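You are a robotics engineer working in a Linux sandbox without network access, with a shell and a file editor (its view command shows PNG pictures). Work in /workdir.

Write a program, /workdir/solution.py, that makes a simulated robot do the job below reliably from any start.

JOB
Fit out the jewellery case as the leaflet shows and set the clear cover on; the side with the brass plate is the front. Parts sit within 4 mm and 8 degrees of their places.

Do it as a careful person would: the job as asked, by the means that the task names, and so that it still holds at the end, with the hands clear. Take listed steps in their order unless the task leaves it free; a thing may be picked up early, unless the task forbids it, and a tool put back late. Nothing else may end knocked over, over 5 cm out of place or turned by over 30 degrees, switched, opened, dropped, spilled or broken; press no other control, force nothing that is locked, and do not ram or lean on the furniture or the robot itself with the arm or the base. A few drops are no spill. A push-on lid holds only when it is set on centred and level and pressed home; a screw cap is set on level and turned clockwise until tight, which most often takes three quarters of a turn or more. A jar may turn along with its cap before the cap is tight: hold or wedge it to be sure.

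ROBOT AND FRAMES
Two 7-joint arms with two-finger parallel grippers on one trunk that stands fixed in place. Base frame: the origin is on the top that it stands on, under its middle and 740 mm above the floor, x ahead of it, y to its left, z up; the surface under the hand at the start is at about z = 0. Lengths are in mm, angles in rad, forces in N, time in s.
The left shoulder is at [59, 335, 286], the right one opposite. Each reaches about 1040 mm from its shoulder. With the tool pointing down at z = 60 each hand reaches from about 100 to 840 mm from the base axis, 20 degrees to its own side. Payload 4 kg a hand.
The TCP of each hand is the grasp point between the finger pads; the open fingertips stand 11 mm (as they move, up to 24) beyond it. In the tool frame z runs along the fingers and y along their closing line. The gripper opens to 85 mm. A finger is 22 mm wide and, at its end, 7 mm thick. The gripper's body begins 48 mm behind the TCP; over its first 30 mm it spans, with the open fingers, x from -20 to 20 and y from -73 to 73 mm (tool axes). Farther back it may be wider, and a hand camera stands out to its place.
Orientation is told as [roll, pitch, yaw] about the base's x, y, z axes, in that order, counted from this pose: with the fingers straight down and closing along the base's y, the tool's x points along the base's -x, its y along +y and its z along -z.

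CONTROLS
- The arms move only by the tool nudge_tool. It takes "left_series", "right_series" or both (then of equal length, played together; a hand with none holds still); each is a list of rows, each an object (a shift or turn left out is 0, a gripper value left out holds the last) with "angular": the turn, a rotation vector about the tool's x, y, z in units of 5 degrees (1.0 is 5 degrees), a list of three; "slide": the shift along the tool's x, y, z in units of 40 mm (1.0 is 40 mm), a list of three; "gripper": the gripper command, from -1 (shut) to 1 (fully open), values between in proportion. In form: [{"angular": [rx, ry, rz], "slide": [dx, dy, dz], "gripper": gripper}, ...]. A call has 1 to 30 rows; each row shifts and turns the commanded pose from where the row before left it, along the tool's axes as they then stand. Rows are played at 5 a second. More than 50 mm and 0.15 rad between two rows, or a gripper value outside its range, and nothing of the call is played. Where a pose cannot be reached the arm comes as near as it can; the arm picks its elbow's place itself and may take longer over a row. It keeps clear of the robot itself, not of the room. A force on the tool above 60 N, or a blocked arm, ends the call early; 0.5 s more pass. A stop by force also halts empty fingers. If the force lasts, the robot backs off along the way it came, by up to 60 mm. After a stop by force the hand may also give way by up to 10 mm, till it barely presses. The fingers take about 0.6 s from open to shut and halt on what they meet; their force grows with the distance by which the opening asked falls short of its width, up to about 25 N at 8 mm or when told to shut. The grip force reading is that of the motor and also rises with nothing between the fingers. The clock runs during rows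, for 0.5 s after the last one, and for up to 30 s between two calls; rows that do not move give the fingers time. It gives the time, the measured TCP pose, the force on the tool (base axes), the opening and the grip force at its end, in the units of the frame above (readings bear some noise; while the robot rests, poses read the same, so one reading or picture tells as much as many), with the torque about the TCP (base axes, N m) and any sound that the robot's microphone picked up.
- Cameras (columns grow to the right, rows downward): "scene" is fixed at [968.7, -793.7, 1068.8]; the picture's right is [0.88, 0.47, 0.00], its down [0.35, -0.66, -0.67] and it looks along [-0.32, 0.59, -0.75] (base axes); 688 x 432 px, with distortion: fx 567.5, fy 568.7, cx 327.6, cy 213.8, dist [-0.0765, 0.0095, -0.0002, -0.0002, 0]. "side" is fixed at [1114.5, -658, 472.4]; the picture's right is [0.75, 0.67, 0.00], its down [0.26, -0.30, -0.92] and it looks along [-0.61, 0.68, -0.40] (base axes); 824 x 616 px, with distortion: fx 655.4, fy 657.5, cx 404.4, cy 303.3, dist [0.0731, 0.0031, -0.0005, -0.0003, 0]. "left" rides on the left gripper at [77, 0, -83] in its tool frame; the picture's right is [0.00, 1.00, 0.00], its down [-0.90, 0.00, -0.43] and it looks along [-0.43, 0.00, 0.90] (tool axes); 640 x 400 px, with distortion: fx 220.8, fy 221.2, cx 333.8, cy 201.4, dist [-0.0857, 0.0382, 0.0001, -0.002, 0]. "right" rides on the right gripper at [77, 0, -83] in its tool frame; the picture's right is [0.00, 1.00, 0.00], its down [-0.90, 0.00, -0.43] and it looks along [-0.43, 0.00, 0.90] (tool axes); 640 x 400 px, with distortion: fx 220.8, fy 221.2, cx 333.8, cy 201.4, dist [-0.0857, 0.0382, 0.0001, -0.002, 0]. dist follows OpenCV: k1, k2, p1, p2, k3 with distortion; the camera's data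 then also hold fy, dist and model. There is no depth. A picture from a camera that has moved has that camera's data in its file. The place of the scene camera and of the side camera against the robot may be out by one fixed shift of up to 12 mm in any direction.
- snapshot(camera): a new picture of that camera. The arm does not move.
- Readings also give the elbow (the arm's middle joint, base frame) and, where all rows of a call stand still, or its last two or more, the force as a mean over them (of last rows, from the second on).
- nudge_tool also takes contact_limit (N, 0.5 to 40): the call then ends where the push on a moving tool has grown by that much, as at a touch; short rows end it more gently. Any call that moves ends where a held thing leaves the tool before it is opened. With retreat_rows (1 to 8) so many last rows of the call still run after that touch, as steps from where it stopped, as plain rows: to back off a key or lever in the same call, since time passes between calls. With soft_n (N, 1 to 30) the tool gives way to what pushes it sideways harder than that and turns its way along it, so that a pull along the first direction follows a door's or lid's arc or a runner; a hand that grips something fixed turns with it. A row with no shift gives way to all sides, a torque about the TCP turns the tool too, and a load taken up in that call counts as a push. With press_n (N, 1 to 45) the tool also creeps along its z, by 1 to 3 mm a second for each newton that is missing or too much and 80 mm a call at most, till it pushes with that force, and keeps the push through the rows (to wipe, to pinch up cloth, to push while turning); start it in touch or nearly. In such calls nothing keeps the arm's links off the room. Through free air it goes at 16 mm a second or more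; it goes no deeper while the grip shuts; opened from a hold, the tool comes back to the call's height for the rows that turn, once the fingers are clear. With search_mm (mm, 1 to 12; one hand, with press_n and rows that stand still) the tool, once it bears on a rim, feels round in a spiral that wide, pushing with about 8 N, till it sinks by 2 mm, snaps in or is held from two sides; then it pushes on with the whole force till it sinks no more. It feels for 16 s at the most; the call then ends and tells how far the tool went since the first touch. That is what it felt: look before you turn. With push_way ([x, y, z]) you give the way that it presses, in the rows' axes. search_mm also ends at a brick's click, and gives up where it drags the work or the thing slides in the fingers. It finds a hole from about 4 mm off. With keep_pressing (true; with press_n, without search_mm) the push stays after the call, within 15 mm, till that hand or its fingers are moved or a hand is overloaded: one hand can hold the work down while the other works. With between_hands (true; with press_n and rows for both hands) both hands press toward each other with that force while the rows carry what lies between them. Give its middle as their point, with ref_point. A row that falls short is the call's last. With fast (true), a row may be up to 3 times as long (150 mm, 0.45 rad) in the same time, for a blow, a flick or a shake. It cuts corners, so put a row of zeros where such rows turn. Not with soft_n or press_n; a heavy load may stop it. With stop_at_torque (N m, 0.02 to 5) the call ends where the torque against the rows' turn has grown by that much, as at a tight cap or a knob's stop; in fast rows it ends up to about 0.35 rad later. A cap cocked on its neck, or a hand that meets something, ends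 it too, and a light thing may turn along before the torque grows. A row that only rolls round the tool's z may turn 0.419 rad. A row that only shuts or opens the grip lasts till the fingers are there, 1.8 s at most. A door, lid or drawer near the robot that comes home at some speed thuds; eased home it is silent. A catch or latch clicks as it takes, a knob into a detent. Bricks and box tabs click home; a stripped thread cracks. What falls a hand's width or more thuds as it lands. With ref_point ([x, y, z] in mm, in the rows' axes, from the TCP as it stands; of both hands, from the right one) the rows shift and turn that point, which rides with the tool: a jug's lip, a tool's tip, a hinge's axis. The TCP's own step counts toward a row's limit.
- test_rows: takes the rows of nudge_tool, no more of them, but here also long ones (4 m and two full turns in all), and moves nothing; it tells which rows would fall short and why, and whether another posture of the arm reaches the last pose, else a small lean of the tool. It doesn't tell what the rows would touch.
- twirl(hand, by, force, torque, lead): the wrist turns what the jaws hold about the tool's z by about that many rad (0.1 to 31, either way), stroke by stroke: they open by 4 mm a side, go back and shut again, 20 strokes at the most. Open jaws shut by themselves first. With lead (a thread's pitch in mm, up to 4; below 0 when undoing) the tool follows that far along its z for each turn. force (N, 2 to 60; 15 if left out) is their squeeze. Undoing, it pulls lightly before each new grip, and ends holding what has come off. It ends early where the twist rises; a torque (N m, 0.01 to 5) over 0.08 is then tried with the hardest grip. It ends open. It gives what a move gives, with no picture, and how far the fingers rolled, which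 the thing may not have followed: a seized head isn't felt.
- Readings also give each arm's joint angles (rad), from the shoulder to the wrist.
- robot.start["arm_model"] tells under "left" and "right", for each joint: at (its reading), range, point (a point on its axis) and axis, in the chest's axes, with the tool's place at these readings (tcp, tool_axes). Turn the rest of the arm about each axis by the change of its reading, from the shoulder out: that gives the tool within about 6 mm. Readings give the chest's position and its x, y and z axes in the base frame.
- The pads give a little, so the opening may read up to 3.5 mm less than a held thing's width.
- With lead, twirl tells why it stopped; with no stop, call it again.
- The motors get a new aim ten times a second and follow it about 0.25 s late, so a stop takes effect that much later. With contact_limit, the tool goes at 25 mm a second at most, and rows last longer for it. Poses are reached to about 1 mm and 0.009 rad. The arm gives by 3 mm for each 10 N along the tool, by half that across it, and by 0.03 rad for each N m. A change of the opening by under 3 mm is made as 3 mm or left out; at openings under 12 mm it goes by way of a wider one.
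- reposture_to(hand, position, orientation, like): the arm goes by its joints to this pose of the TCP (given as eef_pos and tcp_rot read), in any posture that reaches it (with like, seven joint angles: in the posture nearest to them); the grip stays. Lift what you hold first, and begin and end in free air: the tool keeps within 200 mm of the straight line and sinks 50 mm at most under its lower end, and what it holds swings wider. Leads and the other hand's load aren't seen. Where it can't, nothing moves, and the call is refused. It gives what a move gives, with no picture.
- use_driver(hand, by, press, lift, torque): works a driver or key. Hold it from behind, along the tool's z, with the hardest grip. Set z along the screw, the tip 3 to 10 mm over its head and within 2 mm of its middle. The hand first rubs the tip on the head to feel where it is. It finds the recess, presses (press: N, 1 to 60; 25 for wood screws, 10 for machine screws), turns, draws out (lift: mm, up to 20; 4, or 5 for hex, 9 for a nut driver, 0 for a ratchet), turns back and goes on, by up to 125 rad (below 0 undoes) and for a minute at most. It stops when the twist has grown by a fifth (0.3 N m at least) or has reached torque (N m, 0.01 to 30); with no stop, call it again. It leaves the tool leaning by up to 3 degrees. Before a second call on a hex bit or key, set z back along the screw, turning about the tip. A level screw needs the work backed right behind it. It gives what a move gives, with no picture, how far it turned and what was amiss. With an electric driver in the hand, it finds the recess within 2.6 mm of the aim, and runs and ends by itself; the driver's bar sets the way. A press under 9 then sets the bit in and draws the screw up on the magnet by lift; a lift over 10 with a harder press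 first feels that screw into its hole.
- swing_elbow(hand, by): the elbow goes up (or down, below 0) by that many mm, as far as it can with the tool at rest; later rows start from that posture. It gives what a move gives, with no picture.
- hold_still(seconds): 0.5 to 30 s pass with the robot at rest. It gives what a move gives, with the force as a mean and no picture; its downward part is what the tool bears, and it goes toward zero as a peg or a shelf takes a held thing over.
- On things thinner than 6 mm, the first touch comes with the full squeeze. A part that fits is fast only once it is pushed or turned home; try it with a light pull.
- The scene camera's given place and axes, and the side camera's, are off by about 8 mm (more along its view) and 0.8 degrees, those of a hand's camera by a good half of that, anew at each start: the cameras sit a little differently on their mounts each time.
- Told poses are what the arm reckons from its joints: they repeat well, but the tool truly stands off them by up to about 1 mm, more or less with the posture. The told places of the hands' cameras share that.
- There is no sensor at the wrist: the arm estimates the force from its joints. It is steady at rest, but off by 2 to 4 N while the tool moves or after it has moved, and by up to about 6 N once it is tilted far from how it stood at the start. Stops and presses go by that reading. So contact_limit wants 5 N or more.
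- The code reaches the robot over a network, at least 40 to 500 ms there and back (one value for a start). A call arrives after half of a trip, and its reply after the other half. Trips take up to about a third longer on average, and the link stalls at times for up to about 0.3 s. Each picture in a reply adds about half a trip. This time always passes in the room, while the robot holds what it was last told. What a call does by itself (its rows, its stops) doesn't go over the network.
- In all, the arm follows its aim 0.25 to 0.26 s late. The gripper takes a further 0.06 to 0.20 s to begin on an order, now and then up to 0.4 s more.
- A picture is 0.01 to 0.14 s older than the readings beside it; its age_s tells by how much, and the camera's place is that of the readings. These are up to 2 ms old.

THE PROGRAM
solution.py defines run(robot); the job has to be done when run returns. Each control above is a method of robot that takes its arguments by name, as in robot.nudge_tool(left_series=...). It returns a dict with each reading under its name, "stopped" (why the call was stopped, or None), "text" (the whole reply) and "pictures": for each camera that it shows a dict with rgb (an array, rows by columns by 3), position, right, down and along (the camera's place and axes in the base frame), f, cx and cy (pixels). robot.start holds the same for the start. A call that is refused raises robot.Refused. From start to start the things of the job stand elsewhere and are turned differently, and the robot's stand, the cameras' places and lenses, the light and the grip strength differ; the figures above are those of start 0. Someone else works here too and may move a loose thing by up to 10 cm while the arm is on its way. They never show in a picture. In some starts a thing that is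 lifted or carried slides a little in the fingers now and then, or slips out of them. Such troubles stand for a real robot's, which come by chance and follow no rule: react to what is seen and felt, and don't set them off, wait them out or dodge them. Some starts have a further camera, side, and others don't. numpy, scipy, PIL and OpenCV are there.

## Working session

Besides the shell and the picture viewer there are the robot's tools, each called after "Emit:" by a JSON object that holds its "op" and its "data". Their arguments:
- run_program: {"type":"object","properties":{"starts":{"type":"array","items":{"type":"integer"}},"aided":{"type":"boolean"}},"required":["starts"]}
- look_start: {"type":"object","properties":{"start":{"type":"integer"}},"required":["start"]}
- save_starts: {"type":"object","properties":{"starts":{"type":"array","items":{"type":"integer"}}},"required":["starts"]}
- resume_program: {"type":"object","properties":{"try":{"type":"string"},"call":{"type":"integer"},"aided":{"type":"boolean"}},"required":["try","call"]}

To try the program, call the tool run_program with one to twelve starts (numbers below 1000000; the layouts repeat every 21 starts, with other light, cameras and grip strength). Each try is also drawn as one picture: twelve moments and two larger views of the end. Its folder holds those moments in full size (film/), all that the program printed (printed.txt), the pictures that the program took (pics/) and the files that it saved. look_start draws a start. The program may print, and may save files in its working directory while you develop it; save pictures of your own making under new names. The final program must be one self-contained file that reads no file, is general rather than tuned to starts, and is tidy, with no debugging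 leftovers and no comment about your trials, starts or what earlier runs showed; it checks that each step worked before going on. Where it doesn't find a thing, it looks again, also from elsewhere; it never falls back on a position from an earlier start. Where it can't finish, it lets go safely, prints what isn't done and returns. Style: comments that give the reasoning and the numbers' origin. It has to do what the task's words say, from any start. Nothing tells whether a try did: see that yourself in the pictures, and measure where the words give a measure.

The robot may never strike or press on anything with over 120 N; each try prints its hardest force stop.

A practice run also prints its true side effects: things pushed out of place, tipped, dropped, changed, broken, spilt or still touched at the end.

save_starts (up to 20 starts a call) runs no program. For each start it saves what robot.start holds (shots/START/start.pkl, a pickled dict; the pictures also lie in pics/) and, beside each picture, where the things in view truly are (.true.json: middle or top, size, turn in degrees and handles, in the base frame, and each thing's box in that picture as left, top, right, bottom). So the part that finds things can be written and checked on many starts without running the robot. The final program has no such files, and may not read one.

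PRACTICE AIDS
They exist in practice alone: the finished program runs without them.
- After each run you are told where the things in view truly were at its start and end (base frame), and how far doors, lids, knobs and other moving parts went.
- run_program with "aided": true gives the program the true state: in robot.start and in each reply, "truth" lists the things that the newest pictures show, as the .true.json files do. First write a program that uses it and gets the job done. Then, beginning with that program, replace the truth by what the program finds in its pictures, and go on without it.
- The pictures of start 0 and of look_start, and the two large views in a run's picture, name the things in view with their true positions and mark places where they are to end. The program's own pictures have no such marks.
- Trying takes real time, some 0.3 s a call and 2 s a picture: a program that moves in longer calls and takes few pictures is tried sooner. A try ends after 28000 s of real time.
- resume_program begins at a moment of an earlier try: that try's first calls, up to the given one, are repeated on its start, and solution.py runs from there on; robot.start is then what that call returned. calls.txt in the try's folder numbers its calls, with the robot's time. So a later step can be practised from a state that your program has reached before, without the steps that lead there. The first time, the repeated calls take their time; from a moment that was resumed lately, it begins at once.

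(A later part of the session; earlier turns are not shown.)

Emit:
{"op": "run_program", "data": {"starts": [29,32,34,37,38,39,63,64], "aided": true}}

```text
start 29: the program ran to its end; ended at 1093 s after 735 calls; force stops 0; side effects: none; picture: runs/028_start29/film.png
truly, at the start (base frame, mm): jewellery case middle [529.0, -6.0, 19.0], turned 99.0 degrees; long divider middle [445.0, 265.0, 18.0], turned 90.0 degrees; short divider middle [595.0, 180.0, 18.0], turned 180.0 degrees; short divider middle [595.0, 230.0, 18.0], turned 180.0 degrees; short divider middle [595.0, 280.0, 18.0], turned 180.0 degrees; ring roll middle [623.0, -380.0, 25.0], turned 61.0 degrees; ring roll middle [683.0, -324.0, 25.0], turned 106.0 degrees; ring roll middle [658.0, -244.0, 25.0], turned 90.0 degrees; ring roll middle [657.0, -182.0, 25.0], turned -180.0 degrees; watch pillow middle [708.0, 337.0, 24.0], turned -70.0 degrees; watch pillow middle [561.0, 367.0, 25.0], turned 105.0 degrees; ring cone middle [593.0, -276.0, 30.0], turned -180.0 degrees; case cover middle [480.0, -277.0, 47.0], turned 90.0 degrees; case leaflet middle [283.0, 23.0, 133.0], turned 89.0 degrees; cover board middle [548.0, -276.0, 3.0], turned 90.0 degrees; divider rack middle [550.0, 265.0, 8.0], turned 90.0 degrees
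truly, at the end (base frame, mm): jewellery case middle [530.0, -6.0, 19.0], turned 99.0 degrees; long divider middle [530.0, -6.0, 24.0], turned -81.0 degrees; short divider middle [522.0, 45.0, 24.0], turned -171.0 degrees; short divider middle [538.0, -56.0, 24.0], turned -171.0 degrees; short divider middle [530.0, -5.0, 24.0], turned -171.0 degrees; ring roll middle [551.0, -27.0, 31.0], turned 97.0 degrees; ring roll middle [567.0, 78.0, 31.0], turned 98.0 degrees; ring roll middle [582.0, -23.0, 31.0], turned 99.0 degrees; ring roll middle [535.0, 72.0, 31.0], turned 99.0 degrees; watch pillow middle [493.0, 14.0, 31.0], turned -81.0 degrees; watch pillow middle [508.0, -86.0, 31.0], turned 99.0 degrees; ring cone middle [576.0, -76.0, 36.0], turned -81.0 degrees; case cover middle [530.0, -6.0, 53.0], turned 99.0 degrees; purple t-shirt middle [375.0, -544.0, 40.0], its own corners (two of the hem, then the upper outer ends) [[379.0, -464.0, 6.0], [398.0, -539.0, 5.0], [276.0, -561.0, 5.0], [448.0, -484.0, 7.0]], the middle of its top edge [323.0, -634.0, 5.0], 17% lying open; blue jeans middle [369.0, 514.0, 40.0], its own corners (two of the hem, then the upper outer ends) [[500.0, 538.0, 45.0], [394.0, 614.0, 29.0], [290.0, 614.0, 6.0], [343.0, 516.0, 10.0]], the middle of its top edge [285.0, 529.0, 5.0], 22% lying open; returns basket middle [365.0, -535.0, 43.0], turned 180.0 degrees
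dropped on purpose: ring cone
dropped on purpose: cover
The case is fitted out and covered.

start 32: the program ran to its end; ended at 944 s after 656 calls; force stops 0; side effects: none; picture: runs/028_start32/film.png
truly, at the start (base frame, mm): jewellery case middle [525.0, -9.0, 19.0], turned 90.0 degrees; long divider middle [345.0, 265.0, 18.0], turned 90.0 degrees; short divider middle [495.0, 180.0, 18.0], turned 180.0 degrees; short divider middle [495.0, 230.0, 18.0], turned 180.0 degrees; short divider middle [495.0, 280.0, 18.0], turned 180.0 degrees; ring roll middle [603.0, -420.0, 21.0], turned 93.0 degrees; ring roll middle [533.0, -367.0, 25.0], turned 44.0 degrees; ring roll middle [568.0, -243.0, 25.0], turned 91.0 degrees; ring roll middle [511.0, -182.0, 25.0], turned -30.0 degrees; watch pillow middle [510.0, 356.0, 25.0], turned -24.0 degrees; watch pillow middle [404.0, 341.0, 25.0], turned -76.0 degrees; ring cone middle [503.0, -274.0, 30.0], turned -179.0 degrees; case cover middle [390.0, -276.0, 47.0], turned 91.0 degrees; cover board middle [458.0, -275.0, 3.0], turned 91.0 degrees; divider rack middle [450.0, 265.0, 8.0], turned 90.0 degrees; case leaflet middle [168.0, -12.0, 133.0], turned 93.0 degrees
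truly, at the end (base frame, mm): jewellery case middle [525.0, -14.0, 19.0], turned 91.0 degrees; long divider middle [525.0, -14.0, 24.0], turned 91.0 degrees; short divider middle [524.0, 37.0, 24.0], turned -179.0 degrees; short divider middle [526.0, -65.0, 24.0], turned -179.0 degrees; short divider middle [525.0, -14.0, 24.0], turned -179.0 degrees; ring roll middle [541.0, 63.0, 31.0], turned 91.0 degrees; ring roll middle [573.0, 64.0, 31.0], turned 90.0 degrees; ring roll middle [575.0, -38.0, 31.0], turned 91.0 degrees; ring roll middle [542.0, -39.0, 31.0], turned -89.0 degrees; watch pillow middle [492.0, -91.0, 31.0], turned -89.0 degrees; watch pillow middle [492.0, 12.0, 31.0], turned -89.0 degrees; ring cone middle [561.0, -89.0, 36.0], turned 91.0 degrees; case cover middle [524.0, -13.0, 53.0], turned 91.0 degrees; purple t-shirt middle [275.0, -544.0, 40.0], its own corners (two of the hem, then the upper outer ends) [[279.0, -464.0, 6.0], [298.0, -539.0, 5.0], [177.0, -560.0, 5.0], [348.0, -484.0, 7.0]], the middle of its top edge [223.0, -634.0, 5.0], 17% lying open; blue jeans middle [269.0, 514.0, 40.0], its own corners (two of the hem, then the upper outer ends) [[400.0, 538.0, 45.0], [294.0, 614.0, 29.0], [190.0, 614.0, 6.0], [243.0, 516.0, 10.0]], the middle of its top edge [185.0, 529.0, 5.0], 22% lying open; returns basket middle [265.0, -535.0, 43.0], turned 180.0 degrees
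dropped on purpose: ring cone
dropped on purpose: cover
The case is fitted out and covered.

start 34: the program ran to its end; ended at 993 s after 679 calls; force stops 0; side effects: none; picture: runs/028_start34/film.png
truly, at the start (base frame, mm): jewellery case middle [543.0, 196.0, 19.0], turned 87.0 degrees; long divider middle [445.0, 465.0, 18.0], turned 90.0 degrees; short divider middle [595.0, 380.0, 18.0], turned 180.0 degrees; short divider middle [595.0, 430.0, 18.0], turned 180.0 degrees; short divider middle [595.0, 480.0, 18.0], turned 180.0 degrees; ring roll middle [698.0, -126.0, 25.0], turned 108.0 degrees; ring roll middle [607.0, -204.0, 25.0], turned 108.0 degrees; ring roll middle [660.0, -54.0, 25.0], turned 90.0 degrees; ring roll middle [620.0, 18.0, 25.0], turned 50.0 degrees; watch pillow middle [655.0, 569.0, 25.0], turned -79.0 degrees; watch pillow middle [571.0, 533.0, 25.0], turned 47.0 degrees; ring cone middle [601.0, -130.0, 30.0], turned 11.0 degrees; case cover middle [482.0, -85.0, 47.0], turned 90.0 degrees; divider rack middle [550.0, 465.0, 8.0], turned 90.0 degrees; case leaflet middle [272.0, 231.0, 133.0], turned 94.0 degrees; cover board middle [550.0, -85.0, 3.0], turned 90.0 degrees
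truly, at the end (base frame, mm): jewellery case middle [544.0, 198.0, 19.0], turned 87.0 degrees; long divider middle [544.0, 198.0, 24.0], turned -93.0 degrees; short divider middle [544.0, 198.0, 24.0], turned 177.0 degrees; short divider middle [541.0, 147.0, 24.0], turned 177.0 degrees; short divider middle [547.0, 249.0, 24.0], turned 177.0 degrees; ring roll middle [567.0, 274.0, 31.0], turned 87.0 degrees; ring roll middle [560.0, 172.0, 31.0], turned 87.0 degrees; ring roll middle [597.0, 272.0, 31.0], turned 87.0 degrees; ring roll middle [592.0, 170.0, 31.0], turned 86.0 degrees; watch pillow middle [512.0, 225.0, 31.0], turned -93.0 degrees; watch pillow middle [506.0, 124.0, 31.0], turned 87.0 degrees; ring cone middle [572.0, 120.0, 36.0], turned -93.0 degrees; case cover middle [544.0, 199.0, 53.0], turned 86.0 degrees; blue jeans middle [369.0, 714.0, 40.0], its own corners (two of the hem, then the upper outer ends) [[500.0, 738.0, 45.0], [394.0, 814.0, 29.0], [290.0, 814.0, 6.0], [343.0, 716.0, 10.0]], the middle of its top edge [285.0, 729.0, 5.0], 22% lying open; purple t-shirt middle [375.0, -344.0, 40.0], its own corners (two of the hem, then the upper outer ends) [[379.0, -264.0, 6.0], [398.0, -339.0, 5.0], [277.0, -360.0, 5.0], [448.0, -284.0, 7.0]], the middle of its top edge [323.0, -434.0, 5.0], 17% lying open; orders basket middle [365.0, 715.0, 43.0], turned 180.0 degrees
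dropped on purpose: ring cone
dropped on purpose: cover
The case is fitted out and covered.

start 37: the program ran to its end; ended at 1605 s after 857 calls; force stops 0; side effects: none; picture: runs/028_start37/film.png
truly, at the start (base frame, mm): jewellery case middle [519.0, -25.0, 19.0], turned -171.0 degrees; long divider middle [445.0, 265.0, 18.0], turned 90.0 degrees; short divider middle [595.0, 180.0, 18.0], turned 180.0 degrees; short divider middle [595.0, 230.0, 18.0], turned 180.0 degrees; short divider middle [595.0, 280.0, 18.0], turned 180.0 degrees; ring roll middle [615.0, -395.0, 25.0], turned -39.0 degrees; ring roll middle [675.0, -298.0, 25.0], turned 99.0 degrees; ring roll middle [697.0, -240.0, 25.0], turned 9.0 degrees; ring roll middle [660.0, -192.0, 25.0], turned 180.0 degrees; watch pillow middle [617.0, 330.0, 25.0], turned -1.0 degrees; watch pillow middle [550.0, 350.0, 25.0], turned 90.0 degrees; ring cone middle [595.0, -285.0, 30.0], turned 180.0 degrees; case cover middle [482.0, -285.0, 47.0], turned 90.0 degrees; cover board middle [550.0, -285.0, 3.0], turned 90.0 degrees; case leaflet middle [272.0, -88.0, 133.0], turned 92.0 degrees; divider rack middle [550.0, 265.0, 8.0], turned 90.0 degrees
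truly, at the end (base frame, mm): jewellery case middle [530.0, -25.0, 19.0], turned -170.0 degrees; long divider middle [530.0, -25.0, 24.0], turned -170.0 degrees; short divider middle [480.0, -34.0, 24.0], turned 100.0 degrees; short divider middle [580.0, -16.0, 24.0], turned 100.0 degrees; short divider middle [530.0, -25.0, 24.0], turned 100.0 degrees; ring roll middle [551.0, -3.0, 31.0], turned 10.0 degrees; ring roll middle [546.0, 28.0, 31.0], turned -170.0 degrees; ring roll middle [453.0, -20.0, 31.0], turned -170.0 degrees; ring roll middle [446.0, 11.0, 31.0], turned -170.0 degrees; watch pillow middle [511.0, -62.0, 31.0], turned -170.0 degrees; watch pillow middle [612.0, -44.0, 31.0], turned 10.0 degrees; ring cone middle [600.0, 21.0, 36.0], turned -171.0 degrees; case cover middle [530.0, -24.0, 53.0], turned -170.0 degrees; purple t-shirt middle [375.0, -544.0, 40.0], its own corners (two of the hem, then the upper outer ends) [[379.0, -464.0, 6.0], [398.0, -539.0, 5.0], [276.0, -561.0, 5.0], [448.0, -484.0, 7.0]], the middle of its top edge [323.0, -634.0, 5.0], 17% lying open; blue jeans middle [369.0, 514.0, 40.0], its own corners (two of the hem, then the upper outer ends) [[500.0, 538.0, 45.0], [394.0, 614.0, 29.0], [290.0, 614.0, 6.0], [343.0, 516.0, 10.0]], the middle of its top edge [285.0, 529.0, 5.0], 22% lying open; returns basket middle [365.0, -535.0, 43.0], turned 180.0 degrees
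truly, parts that move: pink card box right side turns from 90 (shut) to 0 (open) degrees: 0 at the start, 0 to 0 on the way, 0 at the end
dropped on purpose: ring cone
dropped on purpose: cover
the right hand bears on something
the cover is not where it was
no cover is to be seen
The case is fitted out and covered.

start 38: the program ran to its end; ended at 1584 s after 952 calls; force stops 0; side effects: none; picture: runs/028_start38/film.png
truly, at the start (base frame, mm): jewellery case middle [548.0, 205.0, 19.0], turned 92.0 degrees; long divider middle [445.0, 465.0, 18.0], turned 90.0 degrees; short divider middle [595.0, 380.0, 18.0], turned -180.0 degrees; short divider middle [595.0, 430.0, 18.0], turned -180.0 degrees; short divider middle [595.0, 480.0, 18.0], turned -180.0 degrees; ring roll middle [705.0, -176.0, 24.0], turned 38.0 degrees; ring roll middle [600.0, -175.0, 25.0], turned 32.0 degrees; ring roll middle [660.0, -54.0, 25.0], turned 90.0 degrees; ring roll middle [650.0, 53.0, 22.0], turned -160.0 degrees; watch pillow middle [677.0, 562.0, 25.0], turned 28.0 degrees; watch pillow middle [504.0, 559.0, 25.0], turned 74.0 degrees; ring cone middle [595.0, -85.0, 30.0], turned 180.0 degrees; case cover middle [482.0, -85.0, 47.0], turned 90.0 degrees; divider rack middle [550.0, 465.0, 8.0], turned 90.0 degrees; cover board middle [550.0, -85.0, 3.0], turned 90.0 degrees; blue jeans middle [369.0, 715.0, 40.0], its own corners (two of the hem, then the upper outer ends) [[500.0, 738.0, 45.0], [394.0, 814.0, 29.0], [290.0, 814.0, 6.0], [343.0, 716.0, 10.0]], the middle of its top edge [285.0, 729.0, 5.0], 22% lying open
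truly, at the end (base frame, mm): jewellery case middle [550.0, 200.0, 19.0], turned 92.0 degrees; long divider middle [550.0, 199.0, 24.0], turned -88.0 degrees; short divider middle [552.0, 148.0, 24.0], turned -178.0 degrees; short divider middle [550.0, 199.0, 24.0], turned -178.0 degrees; short divider middle [548.0, 251.0, 24.0], turned -178.0 degrees; ring roll middle [566.0, 277.0, 31.0], turned 92.0 degrees; ring roll middle [597.0, 278.0, 31.0], turned 92.0 degrees; ring roll middle [568.0, 175.0, 31.0], turned 92.0 degrees; ring roll middle [599.0, 176.0, 31.0], turned -88.0 degrees; watch pillow middle [520.0, 121.0, 31.0], turned 91.0 degrees; watch pillow middle [516.0, 223.0, 31.0], turned 93.0 degrees; ring cone middle [587.0, 124.0, 36.0], turned 93.0 degrees; case cover middle [538.0, 143.0, 74.0], turned 91.0 degrees; blue jeans middle [369.0, 715.0, 40.0], its own corners (two of the hem, then the upper outer ends) [[500.0, 738.0, 45.0], [394.0, 814.0, 29.0], [290.0, 814.0, 6.0], [343.0, 716.0, 10.0]], the middle of its top edge [285.0, 729.0, 5.0], 22% lying open; purple t-shirt middle [375.0, -344.0, 40.0], its own corners (two of the hem, then the upper outer ends) [[379.0, -264.0, 6.0], [398.0, -339.0, 5.0], [277.0, -360.0, 5.0], [448.0, -283.0, 7.0]], the middle of its top edge [323.0, -434.0, 5.0], 17% lying open; orders basket middle [365.0, 715.0, 43.0], turned -180.0 degrees
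the left arm was stopped in row 2 (left hand): the held thing left the tool
the right arm was stopped in row 1 (right hand): the held thing left the tool
dropped on purpose: ring cone
the left arm was stopped in row 2 (left hand): the held thing left the tool
dropped on purpose: cover
no cover is to be seen
no cover is to be seen
no cover is to be seen
no cover is to be seen
no cover is to be seen
no cover is to be seen
no cover is to be seen
Not in place: cover.

start 39: the program ran to its end; ended at 954 s after 640 calls; force stops 0; side effects: none; picture: runs/028_start39/film.png
truly, at the start (base frame, mm): jewellery case middle [472.0, -50.0, 19.0], turned 89.0 degrees; long divider middle [345.0, 215.0, 18.0], turned 90.0 degrees; short divider middle [495.0, 130.0, 18.0], turned 180.0 degrees; short divider middle [495.0, 180.0, 18.0], turned 180.0 degrees; short divider middle [495.0, 230.0, 18.0], turned 180.0 degrees; ring roll middle [587.0, -421.0, 25.0], turned 90.0 degrees; ring roll middle [525.0, -324.0, 25.0], turned 62.0 degrees; ring roll middle [586.0, -297.0, 25.0], turned 90.0 degrees; ring roll middle [540.0, -225.0, 25.0], turned -135.0 degrees; watch pillow middle [550.0, 300.0, 25.0], turned 90.0 degrees; watch pillow middle [402.0, 284.0, 25.0], turned -138.0 degrees; ring cone middle [526.0, -394.0, 30.0], turned 1.0 degrees; case cover middle [408.0, -329.0, 47.0], turned 90.0 degrees; divider rack middle [450.0, 215.0, 8.0], turned 90.0 degrees; cover board middle [476.0, -329.0, 3.0], turned 90.0 degrees; case leaflet middle [167.0, 13.0, 133.0], turned 89.0 degrees
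truly, at the end (base frame, mm): jewellery case middle [473.0, -56.0, 19.0], turned 90.0 degrees; long divider middle [473.0, -55.0, 24.0], turned 90.0 degrees; short divider middle [474.0, -4.0, 24.0], turned 180.0 degrees; short divider middle [473.0, -106.0, 24.0], turned 180.0 degrees; short divider middle [473.0, -55.0, 24.0], turned 180.0 degrees; ring roll middle [491.0, -80.0, 31.0], turned 90.0 degrees; ring roll middle [523.0, 21.0, 31.0], turned 90.0 degrees; ring roll middle [523.0, -80.0, 31.0], turned 90.0 degrees; ring roll middle [492.0, 22.0, 31.0], turned -90.0 degrees; watch pillow middle [440.0, -132.0, 31.0], turned 90.0 degrees; watch pillow middle [441.0, -29.0, 31.0], turned -90.0 degrees; ring cone middle [507.0, -132.0, 36.0], turned 90.0 degrees; case cover middle [473.0, -55.0, 53.0], turned 90.0 degrees; purple t-shirt middle [275.0, -594.0, 40.0], its own corners (two of the hem, then the upper outer ends) [[279.0, -514.0, 6.0], [298.0, -589.0, 5.0], [176.0, -610.0, 5.0], [348.0, -534.0, 7.0]], the middle of its top edge [223.0, -684.0, 5.0], 17% lying open; blue jeans middle [269.0, 464.0, 40.0], its own corners (two of the hem, then the upper outer ends) [[400.0, 488.0, 45.0], [294.0, 564.0, 29.0], [190.0, 564.0, 6.0], [243.0, 466.0, 10.0]], the middle of its top edge [185.0, 479.0, 5.0], 22% lying open; returns basket middle [265.0, -585.0, 43.0], turned 180.0 degrees
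dropped on purpose: ring cone
dropped on purpose: cover
The case is fitted out and covered.

start 63: the program ran to its end; ended at 1128 s after 734 calls; force stops 0; side effects: none; picture: runs/028_start63/film.png
truly, at the start (base frame, mm): jewellery case middle [520.0, -14.0, 19.0], turned -176.0 degrees; long divider middle [345.0, 265.0, 18.0], turned 90.0 degrees; short divider middle [495.0, 180.0, 18.0], turned -180.0 degrees; short divider middle [495.0, 230.0, 18.0], turned -180.0 degrees; short divider middle [495.0, 280.0, 18.0], turned -180.0 degrees; ring roll middle [600.0, -367.0, 25.0], turned -66.0 degrees; ring roll middle [597.0, -275.0, 25.0], turned -82.0 degrees; ring roll middle [533.0, -155.0, 25.0], turned 93.0 degrees; ring roll middle [583.0, -188.0, 25.0], turned 174.0 degrees; watch pillow middle [610.0, 318.0, 23.0], turned -178.0 degrees; watch pillow middle [450.0, 350.0, 25.0], turned 90.0 degrees; ring cone middle [509.0, -274.0, 30.0], turned 174.0 degrees; case cover middle [396.0, -263.0, 47.0], turned 84.0 degrees; cover board middle [464.0, -269.0, 3.0], turned 84.0 degrees; divider rack middle [450.0, 265.0, 8.0], turned 90.0 degrees; case leaflet middle [179.0, -61.0, 133.0], turned 89.0 degrees
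truly, at the end (base frame, mm): jewellery case middle [529.0, -13.0, 19.0], turned -176.0 degrees; long divider middle [529.0, -14.0, 24.0], turned 4.0 degrees; short divider middle [579.0, -10.0, 24.0], turned 94.0 degrees; short divider middle [478.0, -17.0, 24.0], turned 94.0 degrees; short divider middle [529.0, -13.0, 24.0], turned 94.0 degrees; ring roll middle [449.0, 30.0, 31.0], turned 4.0 degrees; ring roll middle [551.0, 38.0, 31.0], turned 5.0 degrees; ring roll middle [552.0, 6.0, 31.0], turned -176.0 degrees; ring roll middle [452.0, -2.0, 31.0], turned -176.0 degrees; watch pillow middle [607.0, -41.0, 31.0], turned -177.0 degrees; watch pillow middle [505.0, -48.0, 31.0], turned 4.0 degrees; ring cone middle [603.0, 26.0, 36.0], turned -176.0 degrees; case cover middle [530.0, -13.0, 53.0], turned -176.0 degrees; purple t-shirt middle [275.0, -544.0, 40.0], its own corners (two of the hem, then the upper outer ends) [[279.0, -464.0, 6.0], [298.0, -539.0, 5.0], [177.0, -560.0, 5.0], [348.0, -483.0, 7.0]], the middle of its top edge [223.0, -634.0, 5.0], 17% lying open; blue jeans middle [269.0, 515.0, 40.0], its own corners (two of the hem, then the upper outer ends) [[400.0, 538.0, 45.0], [294.0, 614.0, 29.0], [190.0, 614.0, 6.0], [243.0, 516.0, 10.0]], the middle of its top edge [185.0, 529.0, 5.0], 22% lying open; returns basket middle [265.0, -535.0, 43.0], turned 180.0 degrees
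dropped on purpose: ring cone
dropped on purpose: cover
the cover is not where it was
no cover is to be seen
The case is fitted out and covered.

start 64: the program ran to its end; ended at 1139 s after 793 calls; force stops 0; side effects: none; picture: runs/028_start64/film.png
truly, at the start (base frame, mm): jewellery case middle [593.0, 181.0, 19.0], turned -14.0 degrees; long divider middle [445.0, 465.0, 18.0], turned 90.0 degrees; short divider middle [595.0, 380.0, 18.0], turned 180.0 degrees; short divider middle [595.0, 430.0, 18.0], turned 180.0 degrees; short divider middle [595.0, 480.0, 18.0], turned 180.0 degrees; ring roll middle [660.0, -178.0, 25.0], turned 90.0 degrees; ring roll middle [660.0, -116.0, 25.0], turned 180.0 degrees; ring roll middle [660.0, -54.0, 25.0], turned 90.0 degrees; ring roll middle [660.0, 8.0, 25.0], turned 180.0 degrees; watch pillow middle [711.0, 578.0, 23.0], turned -20.0 degrees; watch pillow middle [639.0, 535.0, 25.0], turned 2.0 degrees; ring cone middle [595.0, -85.0, 30.0], turned 180.0 degrees; case cover middle [482.0, -85.0, 47.0], turned 90.0 degrees; divider rack middle [550.0, 465.0, 8.0], turned 90.0 degrees; purple t-shirt middle [375.0, -344.0, 40.0], its own corners (two of the hem, then the upper outer ends) [[379.0, -264.0, 6.0], [398.0, -339.0, 5.0], [277.0, -360.0, 5.0], [448.0, -284.0, 7.0]], the middle of its top edge [323.0, -434.0, 5.0], 17% lying open; returns basket middle [365.0, -335.0, 43.0], turned 180.0 degrees
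truly, at the end (base frame, mm): jewellery case middle [589.0, 182.0, 19.0], turned -13.0 degrees; long divider middle [589.0, 182.0, 24.0], turned -13.0 degrees; short divider middle [589.0, 182.0, 24.0], turned 77.0 degrees; short divider middle [539.0, 194.0, 24.0], turned 77.0 degrees; short divider middle [638.0, 170.0, 24.0], turned 77.0 degrees; ring roll middle [552.0, 140.0, 31.0], turned 167.0 degrees; ring roll middle [659.0, 147.0, 31.0], turned 167.0 degrees; ring roll middle [651.0, 116.0, 31.0], turned 166.0 degrees; ring roll middle [560.0, 170.0, 31.0], turned 167.0 degrees; watch pillow middle [620.0, 208.0, 31.0], turned -13.0 degrees; watch pillow middle [523.0, 233.0, 31.0], turned -13.0 degrees; ring cone middle [505.0, 166.0, 36.0], turned 167.0 degrees; case cover middle [588.0, 182.0, 53.0], turned 167.0 degrees; blue jeans middle [369.0, 714.0, 40.0], its own corners (two of the hem, then the upper outer ends) [[500.0, 738.0, 45.0], [394.0, 814.0, 29.0], [290.0, 814.0, 6.0], [343.0, 716.0, 10.0]], the middle of its top edge [285.0, 729.0, 5.0], 22% lying open; purple t-shirt middle [375.0, -344.0, 40.0], its own corners (two of the hem, then the upper outer ends) [[379.0, -264.0, 6.0], [398.0, -339.0, 5.0], [277.0, -360.0, 5.0], [448.0, -284.0, 7.0]], the middle of its top edge [323.0, -434.0, 5.0], 17% lying open; orders basket middle [365.0, 715.0, 43.0], turned 180.0 degrees
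truly, parts that move: pink card box right front ear turns from 90 (shut) to 0 (open) degrees: -0 at the start, -0 to -0 on the way, -0 at the end; pink card box right side turns from 90 (shut) to 0 (open) degrees: 0 at the start, 0 to 0 on the way, 0 at the end; pink card box right back ear turns from 90 (shut) to 0 (open) degrees: 0 at the start, 0 to 0 on the way, 0 at the end; pink card box right lid wing turns from 90 (shut) to 0 (open) degrees: 0 at the start, 0 to 0 on the way, 0 at the end
dropped on purpose: ring cone
dropped on purpose: cover
the cover is not where it was
no cover is to be seen
The case is fitted out and covered.
```

```bash
cd /workdir; for r in 028_start37 028_start38 028_start63 028_start64; do echo "#### $r"; awk '/DROP cover/{f=1} f' runs/$r/log.txt | grep -v "pic s" | cut -c1-190 | head -40; done
```

```text
#### 028_start37
615 1625s DROP cover 0.54 <512.0 -115.5 172.7|179.9 -0.2 49.7>
615 1625s TROUBLE dropped on purpose: cover 
643 1673s   find case [0.78 0.27 0.77 0.31 0.32] <-0.6 2.1 0.3|0.0 0.1 0.0> ERR(-0 -1 -0|-0 tilt 0/0)
643 1673s boards [<549.3 267.5 -0.0|0.0 -0.0 0.1> <550.2 -285.9 -0.0|0.0 -0.0 -0.0>] baskets [<367.0 -536.3 -0.0|0.0 -0.0 -0.0> <366.0 515.2 -0.0|0.0 -0.0 -0.0>]
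643 1678s     try cover True 0.19 <510.9 -5.3 9.1|-0.0 0.0 92.8> 0.15
643 1678s     try cover True 0.14 <508.3 24.3 -10.3|0.0 0.0 67.6> 0.17
643 1678s     try cover True 0.17 <483.5 -110.9 9.7|-0.0 -0.0 154.0> 0.13
643 1678s     try cover True 0.18 <640.2 234.5 10.1|-0.0 0.0 100.0> 0.06
643 1678s     try cover True 0.15 <639.5 191.9 3.1|-0.0 -0.0 47.9> 0.03
643 1678s     try cover True 0.13 <639.5 277.3 5.8|0.0 -0.0 113.7> 0.01
643 1683s     try cover False 0.11 <484.9 -120.3 28.1|-0.0 -0.0 18.0> 0.76
643 1683s     try cover False 0.22 <485.0 -121.0 26.6|-0.0 0.0 158.0> 0.64
643 1683s     try cover False 0.19 <510.9 -5.3 9.1|-0.0 0.0 92.8> 0.15
643 1683s     try cover False 0.14 <508.3 24.3 -10.3|0.0 0.0 67.6> 0.17
643 1683s     try cover False 0.17 <483.5 -110.9 9.7|-0.0 -0.0 154.0> 0.13
643 1683s     try cover False 0.18 <640.2 234.5 10.1|-0.0 0.0 100.0> 0.06
643 1683s     try cover False 0.15 <639.5 191.9 3.1|-0.0 -0.0 47.9> 0.03
643 1683s     try cover False 0.13 <639.5 277.3 5.8|0.0 -0.0 113.7> 0.01
643 1683s     try cover False 0.12 <512.5 -5.7 36.8|-0.0 -0.0 90.0> 0.00
643 1683s     try cover False 0.11 <595.7 110.2 64.2|0.0 -0.0 172.0> 0.00
643 1683s     try cover False 0.11 <553.7 98.0 33.5|-0.0 -0.0 46.0> 0.00
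643 1683s     try cover False 0.11 <638.2 197.5 7.8|0.0 -0.0 69.8> 0.00
643 1683s found cover <484.9 -120.3 28.1|-0.0 -0.0 18.0> ERR(-5 -9 -1|50 tilt 0/19)
643 1683s ==== 11 cover
643 1683s   plan 10.08 
654 1709s inspect cover <484.6 -120.5 28.1|0.0 -0.0 18.0> 0.65 was <484.9 -120.3 28.1|-0.0 -0.0 18.0> ERR(-5 -9 -1|50 tilt 0/19)
654 1709s   turned <484.6 -120.5 28.1|0.0 -0.0 18.0> 0.65 ERR(-5 -9 -1|50 tilt 0/19)
661 1721s spots [[ 494. -320.] [ 586. -322.] [ 530. -324.]]
661 1721s   plan 10.82 
667 1732s gripped cover 23.50 37.5 <484.0 -120.1 114.2|-179.9 -0.4 108.2> [1.1 0.7 0.7]
668 1734s   in hand 0.33 moved <0.4 -0.1 -0.0|-0.0 0.0 -0.1> ERR(-5 -10 -1|50 tilt 0/19)
674 1749s not there <2.1 -1.7 -7.5|-0.5 0.3 0.1> <495.6 -317.9 133.9|179.6 -0.7 0.2> [-0.8  1.6 13.2] [-0.2  0.5 -0.3  1.8  0.2  0.8 -0.2]
674 1749s TROUBLE the right hand bears on something 
676 1753s not there <-2.3 1.5 8.5|0.6 -0.4 -0.0> <493.4 -319.5 181.3|-179.7 -0.4 0.2> [-0.3  0.  -5. ] [-0.2  0.4 -0.3  1.7  0.1  1.  -0.2]
682 1772s STOP stopped in row 16 (right hand): the force on the tool changed by as much as was asked <485.8 -120.4 111.2|-179.9 -0.2 108.1> 23.20 [-1.7  0.5  0.5] [ 338.  -331.1  601.9]
714 1821s   find case [0.81 0.25 0.82 0.17 0.21] <0.0 -0.3 -0.2|-0.0 0.0 -0.0> ERR(-0 -1 -0|-0 tilt 0/0)
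714 1822s boards [<549.4 267.4 -0.0|0.0 -0.0 0.1> <550.1 -285.9 -0.0|-0.0 -0.0 -0.0>] baskets [<366.3 -533.4 -0.0|0.0 -0.0 -0.0> <365.8 516.1 -0.0|0.0 -0.0 0.0>]
714 1826s     try cover True 0.18 <485.5 -120.1 26.0|-0.0 -0.0 146.0> 0.74
714 1826s     try cover True 0.16 <509.2 10.0 4.8|-0.0 -0.0 92.2> 0.13
714 1826s     try cover True 0.17 <639.2 216.9 7.9|-0.0 -0.0 57.6> 0.06
#### 028_start38
744 1823s DROP cover 0.79 <545.1 173.2 174.5|179.8 0.5 1.6>
744 1823s TROUBLE dropped on purpose: cover 
774 1868s   find case [0.77 0.77 0.12 0.31 0.36] <0.1 -0.0 0.1|-0.1 0.0 -0.1> ERR(0 -1 0|0 tilt 0/0)
774 1869s boards [<550.5 464.4 -0.0|-0.0 -0.0 -0.2> <551.4 -85.5 -0.0|0.0 -0.0 0.0>] baskets [<366.9 -339.3 -0.0|-0.0 -0.0 0.0> <367.0 714.6 -0.0|-0.0 -0.0 -0.1>]
774 1872s     try cover True 0.15 <639.4 399.7 7.8|-0.0 -0.0 119.9> 0.05
774 1872s     try cover True 0.15 <639.3 444.8 -1.7|0.0 0.0 75.8> 0.04
774 1872s     try cover True 0.08 <628.2 264.3 0.0|-0.0 0.0 35.3> 0.07
774 1872s     try cover True 0.10 <640.2 480.5 -9.3|-0.0 0.0 77.1> 0.00
774 1872s     try cover True 0.09 <641.2 359.0 8.2|-0.0 -0.0 141.9> 0.00
774 1872s     try cover True 0.08 <636.3 198.2 3.5|0.0 0.0 48.2> 0.00
774 1876s     try cover False 0.15 <639.4 399.7 7.8|-0.0 -0.0 119.9> 0.05
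774 1876s     try cover False 0.15 <639.3 444.8 -1.7|0.0 0.0 75.8> 0.04
774 1876s     try cover False 0.08 <628.2 264.3 0.0|-0.0 0.0 35.3> 0.07
774 1876s     try cover False 0.18 <418.4 -602.8 11.5|0.0 -0.0 32.5> 0.01
774 1876s     try cover False 0.19 <421.0 -563.0 48.4|-0.0 -0.0 26.0> 0.00
774 1876s     try cover False 0.18 <531.2 -569.4 43.2|0.0 -0.0 138.0> 0.00
774 1876s     try cover False 0.10 <586.9 300.0 31.2|0.0 0.0 10.0> 0.00
774 1876s     try cover False 0.10 <640.2 480.5 -9.3|-0.0 0.0 77.1> 0.00
774 1876s     try cover False 0.10 <579.7 351.8 27.6|0.0 -0.0 160.0> 0.00
774 1876s     try cover False 0.09 <641.2 359.0 8.2|-0.0 -0.0 141.9> 0.00
774 1876s     try cover False 0.09 <639.8 480.3 12.6|0.0 0.0 78.0> 0.00
774 1876s     try cover False 0.08 <636.3 198.2 3.5|0.0 0.0 48.2> 0.00
774 1876s ==== 11 cover
774 1876s TROUBLE no cover is to be seen 
804 1928s   find case [0.78 0.77 0.18 0.11 0.12] <0.2 0.1 -0.4|-0.0 -0.0 0.2> ERR(0 -1 -0|0 tilt 0/0)
804 1929s boards [<550.4 464.4 -0.0|-0.0 -0.0 -0.1> <551.1 -85.2 -0.0|0.0 0.0 0.0>] baskets [<366.1 -339.0 -0.0|-0.0 -0.0 -0.1> <366.8 714.6 0.0|-0.0 0.0 -0.0>]
804 1932s     try cover True 0.15 <640.3 378.1 6.0|0.0 0.0 61.5> 0.07
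804 1932s     try cover True 0.16 <639.0 425.7 -0.1|0.0 -0.0 109.3> 0.07
804 1932s     try cover True 0.09 <528.9 286.6 3.0|0.0 -0.0 110.6> 0.07
804 1932s     try cover True 0.13 <640.5 463.8 -2.2|0.0 -0.0 178.5> 0.00
804 1932s     try cover True 0.08 <634.2 144.3 -7.2|-0.0 -0.0 143.9> 0.00
804 1932s     try cover True 0.08 <570.1 423.8 -8.5|0.0 -0.0 27.2> 0.00
804 1936s     try cover False 0.12 <379.2 373.1 26.5|-0.0 -0.0 148.0> 0.16
804 1936s     try cover False 0.15 <640.3 378.1 6.0|0.0 0.0 61.5> 0.07
804 1936s     try cover False 0.16 <639.0 425.7 -0.1|0.0 -0.0 109.3> 0.07
804 1936s     try cover False 0.13 <418.3 376.1 36.8|0.0 0.0 66.0> 0.06
804 1936s     try cover False 0.09 <528.9 286.6 3.0|0.0 -0.0 110.6> 0.07
804 1936s     try cover False 0.10 <527.1 258.1 26.0|-0.0 0.0 168.0> 0.04
804 1936s     try cover False 0.16 <641.6 376.4 38.3|0.0 0.0 58.0> 0.00
804 1936s     try cover False 0.13 <640.5 463.8 -2.2|0.0 -0.0 178.5> 0.00
#### 028_start63
563 1322s DROP cover 0.86 <513.5 -40.7 173.8|-179.9 0.1 77.6>
563 1322s TROUBLE dropped on purpose: cover 
592 1370s   find case [0.79 0.77 0.17 0.25 0.24] <-1.2 -1.3 -0.4|-0.1 0.1 0.1> ERR(0 0 -0|0 tilt 0/0)
592 1371s boards [<450.0 264.3 -0.0|-0.0 -0.0 -0.2> <464.7 -269.2 -0.0|0.0 -0.0 -5.8>] baskets [<266.7 -535.7 0.0|0.0 -0.0 0.0> <266.8 515.6 0.0|-0.0 -0.0 -0.1>]
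592 1376s     try cover True 0.13 <511.0 36.5 -15.4|0.0 0.0 85.9> 0.21
592 1376s     try cover True 0.12 <517.5 -84.6 8.0|0.0 -0.0 148.2> 0.13
592 1376s     try cover True 0.10 <463.4 231.8 14.5|0.0 0.0 141.2> 0.00
592 1376s     try cover True 0.09 <464.5 190.8 15.5|0.0 -0.0 154.3> 0.00
592 1376s     try cover True 0.09 <643.2 9.6 -2.2|0.0 -0.0 4.8> 0.00
592 1376s     try cover True 0.08 <530.4 230.2 15.5|0.0 0.0 86.0> 0.00
592 1382s     try cover False 0.19 <516.8 -76.0 32.7|-0.0 0.0 162.0> 0.79
592 1382s     try cover False 0.13 <516.8 -76.0 32.7|-0.0 0.0 162.0> 0.80
592 1382s     try cover False 0.13 <511.0 36.5 -15.4|0.0 0.0 85.9> 0.21
592 1382s     try cover False 0.18 <301.8 87.0 41.3|-0.0 -0.0 120.0> 0.13
592 1382s     try cover False 0.12 <517.5 -84.6 8.0|0.0 -0.0 148.2> 0.13
592 1382s     try cover False 0.12 <313.1 83.6 30.3|0.0 0.0 120.0> 0.10
592 1382s     try cover False 0.12 <465.4 94.9 33.0|0.0 0.0 22.0> 0.00
592 1382s     try cover False 0.10 <463.4 231.8 14.5|0.0 0.0 141.2> 0.00
592 1382s     try cover False 0.10 <553.1 97.8 23.5|0.0 0.0 60.0> 0.00
592 1382s     try cover False 0.09 <464.5 190.8 15.5|0.0 -0.0 154.3> 0.00
592 1382s     try cover False 0.09 <643.2 9.6 -2.2|0.0 -0.0 4.8> 0.00
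592 1382s     try cover False 0.08 <530.4 230.2 15.5|0.0 0.0 86.0> 0.00
592 1382s found cover <516.8 -76.0 32.7|-0.0 0.0 162.0> ERR(-2 -8 1|1 tilt 0/17)
592 1382s ==== 11 cover
592 1382s   plan 10.28 
602 1408s inspect cover <516.0 -77.4 32.1|-0.0 -0.0 162.0> 0.70 was <516.8 -76.0 32.7|-0.0 0.0 162.0> ERR(-3 -9 0|1 tilt 0/17)
602 1409s   turned <516.0 -77.4 32.1|-0.0 -0.0 162.0> 0.70 ERR(-3 -9 0|1 tilt 0/17)
612 1427s spots [[ 488. -270.] [ 444. -266.] [ 420. -240.] [ 510. -298.] [ 516. -248.] [ 414. -288.] [ 468. -240.] [ 464. -296.] [ 538. -276.] [ 534. -324.] [ 544. -226.] [ 398. -212.]]
612 1427s   plan 10.23 
617 1438s gripped cover 22.00 27.1 <515.6 -77.7 118.1|179.8 -0.1 72.0> [ 1.9 -0.2 -0.8]
618 1440s   in hand 0.26 moved <-0.5 -0.0 0.0|0.0 0.0 0.2> ERR(-2 -10 0|1 tilt 0/17)
623 1454s STOP stopped in row 10 (right hand): the force on the tool changed by as much as was asked <493.0 -268.4 108.6|180.0 -0.6 -0.2> 22.00 [ 0.3  0.4 -4.7] [ 286. -358.  640.]
625 1457s ==== 11 cover
625 1457s   plan 10.52 
636 1472s inspect cover <500.9 -275.9 24.8|-0.5 -0.2 90.0> 0.00 was <493.7 -268.6 22.8|-0.5 -0.2 90.0> ERR(-11 -7 19|1 tilt 1/0)
636 1472s   turned <500.9 -275.9 24.8|-0.5 -0.2 90.0> 0.00 ERR(-11 -7 19|1 tilt 1/0)
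636 1472s TROUBLE the cover is not where it was 
664 1520s   find case [0.88 0.23 0.87 0.14 0.38] <0.5 0.1 1.4|-0.0 0.1 -0.1> ERR(-0 0 1|0 tilt 0/0)
664 1520s boards [<450.4 264.3 -0.0|-0.0 -0.0 -0.2> <464.5 -269.4 -0.0|0.0 -0.0 -5.9>] baskets [<266.6 -534.6 0.0|0.0 -0.0 -0.0> <267.1 515.7 0.0|-0.0 -0.0 -0.1>]
664 1525s     try cover True 0.28 <512.4 -268.3 5.5|0.0 -0.1 89.3> 0.97
#### 028_start64
601 1359s DROP cover 0.47 <533.4 44.8 174.2|179.7 0.0 -56.4>
601 1359s TROUBLE dropped on purpose: cover 
604 1364s not there <1.3 1.4 -1.5|0.2 0.1 0.3> <401.3 538.6 321.5|-179.8 -0.1 -0.3> [-0.6  1.   0.9] [-0.5  0.2  0.   1.6  0.   1.4  0.6]
606 1369s not there <-2.6 1.6 -1.0|-0.0 -0.3 -0.5> <417.6 -168.3 321.9|180.0 0.4 0.6> [0.8 1.2 1.3] [ 0.   0.2 -0.5  1.6  0.1  1.4 -0.5]
621 1390s not there <-0.4 -2.4 -0.5|-0.1 -0.1 -0.3> <429.6 242.4 319.8|179.9 0.1 0.3> [-0.9 -0.3  0.6] [ 0.   0.2 -0.3  1.6  0.1  1.3 -0.3]
634 1412s   find case [0.78 0.21 0.78 0.29 0.24] <-0.6 0.3 0.1|0.1 0.2 -0.1> ERR(-1 -0 -0|-0 tilt 0/0)
634 1412s boards [<549.7 464.5 -0.0|-0.0 -0.0 -0.2> <551.2 -84.7 0.0|0.0 0.0 0.1>] baskets [<366.8 -337.9 -0.0|-0.0 -0.0 -0.0> <366.4 714.0 -0.0|-0.0 -0.0 -0.0>]
634 1417s     try cover True 0.25 <513.9 43.8 25.1|0.0 -0.0 140.0> 0.78
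634 1417s     try cover True 0.13 <617.9 144.6 4.2|-0.0 0.0 14.6> 0.06
634 1417s     try cover True 0.17 <640.1 400.7 12.2|0.0 -0.0 104.9> 0.03
634 1417s     try cover True 0.15 <639.0 442.2 2.0|0.0 -0.0 104.2> 0.02
634 1417s     try cover True 0.11 <639.6 360.2 10.5|-0.0 -0.0 7.5> 0.00
634 1417s     try cover True 0.11 <637.5 482.0 -11.1|0.0 0.0 157.9> 0.00
634 1417s     try cover False 0.25 <513.9 43.8 25.1|0.0 -0.0 140.0> 0.78
634 1417s     try cover False 0.13 <617.9 144.6 4.2|-0.0 0.0 14.6> 0.06
634 1417s     try cover False 0.17 <640.1 400.7 12.2|0.0 -0.0 104.9> 0.03
634 1417s     try cover False 0.15 <639.0 442.2 2.0|0.0 -0.0 104.2> 0.02
634 1417s     try cover False 0.11 <639.6 360.2 10.5|-0.0 -0.0 7.5> 0.00
634 1417s     try cover False 0.11 <637.5 482.0 -11.1|0.0 0.0 157.9> 0.00
634 1417s found cover <513.9 43.8 25.1|0.0 -0.0 140.0> ERR(-6 -6 -1|3 tilt 0/16)
634 1417s ==== 11 cover
634 1417s   plan 10.02 
643 1438s inspect cover <513.3 42.6 25.6|-0.0 -0.0 140.0> 0.78 was <513.9 43.8 25.1|0.0 -0.0 140.0> ERR(-7 -7 -0|3 tilt 0/16)
643 1438s   turned <513.3 42.6 25.6|-0.0 -0.0 140.0> 0.78 ERR(-7 -7 -0|3 tilt 0/16)
650 1448s spots [[578. -90.] [ 544. -106.] [598. -60.] [ 604. -114.] [ 510. -118.] [562. -58.] [ 570. -130.] [ 476. -134.] [624. -84.]]
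650 1448s   plan 10.09 
658 1466s gripped cover 21.80 23.9 <513.3 42.9 112.0|179.8 -0.1 49.8> [-0.1  0.3  1. ]
659 1468s   in hand 0.28 moved <0.1 -0.3 -0.0|0.0 0.0 0.2> ERR(-7 -7 -0|3 tilt 0/16)
665 1480s STOP stopped in row 11 (right hand): the force on the tool changed by as much as was asked <583.0 -89.4 106.8|179.9 -0.8 -0.7> 21.80 [-2.   1.  -1.1] [ 367.1 -267.1  567.1]
667 1483s ==== 11 cover
667 1483s   plan 11.13 
672 1491s not there <-3.2 0.2 -1.7|0.1 0.2 -0.0> <467.6 -40.3 321.6|-179.9 -0.2 -90.3> [-2.  -1.   0.8] [ 0.4  0.7 -0.7  1.   0.4  1.6  0.6]
681 1502s inspect cover <584.8 -93.8 23.1|-0.7 -0.1 89.6> 0.01 was <583.6 -89.1 20.6|-0.7 -0.1 89.6> ERR(-16 -3 17|3 tilt 1/0)
681 1502s   turned <583.8 -93.9 23.2|0.0 -0.0 90.0> 0.01 ERR(-16 -3 17|3 tilt 0/0)
681 1502s TROUBLE the cover is not where it was 
713 1554s   find case [0.85 0.24 0.83 0.12 0.02] <0.3 0.1 -0.3|0.0 -0.1 -0.0> ERR(-1 -0 -1|-1 tilt 0/0)
722 1571s   case 0.87 <-0.0 -0.3 0.4|-0.1 0.1 0.0> ERR(-1 -1 -0|-1 tilt 0/0)
722 1572s   check 0.00 <1.8 5.7 -2.4|0.0 -0.0 -0.1> ERR(-9 278 4|79 tilt 0/0)
722 1572s boards [<549.9 464.2 -0.0|-0.0 -0.0 -0.1> <550.6 -84.9 0.0|-0.0 0.0 0.0>] baskets [<366.0 -338.1 -0.0|0.0 0.0 0.0> <366.7 713.9 -0.0|-0.0 0.0 -0.1>]
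722 1576s     try cover True 0.31 <600.9 -90.6 6.0|0.0 0.0 86.8> 0.82
```

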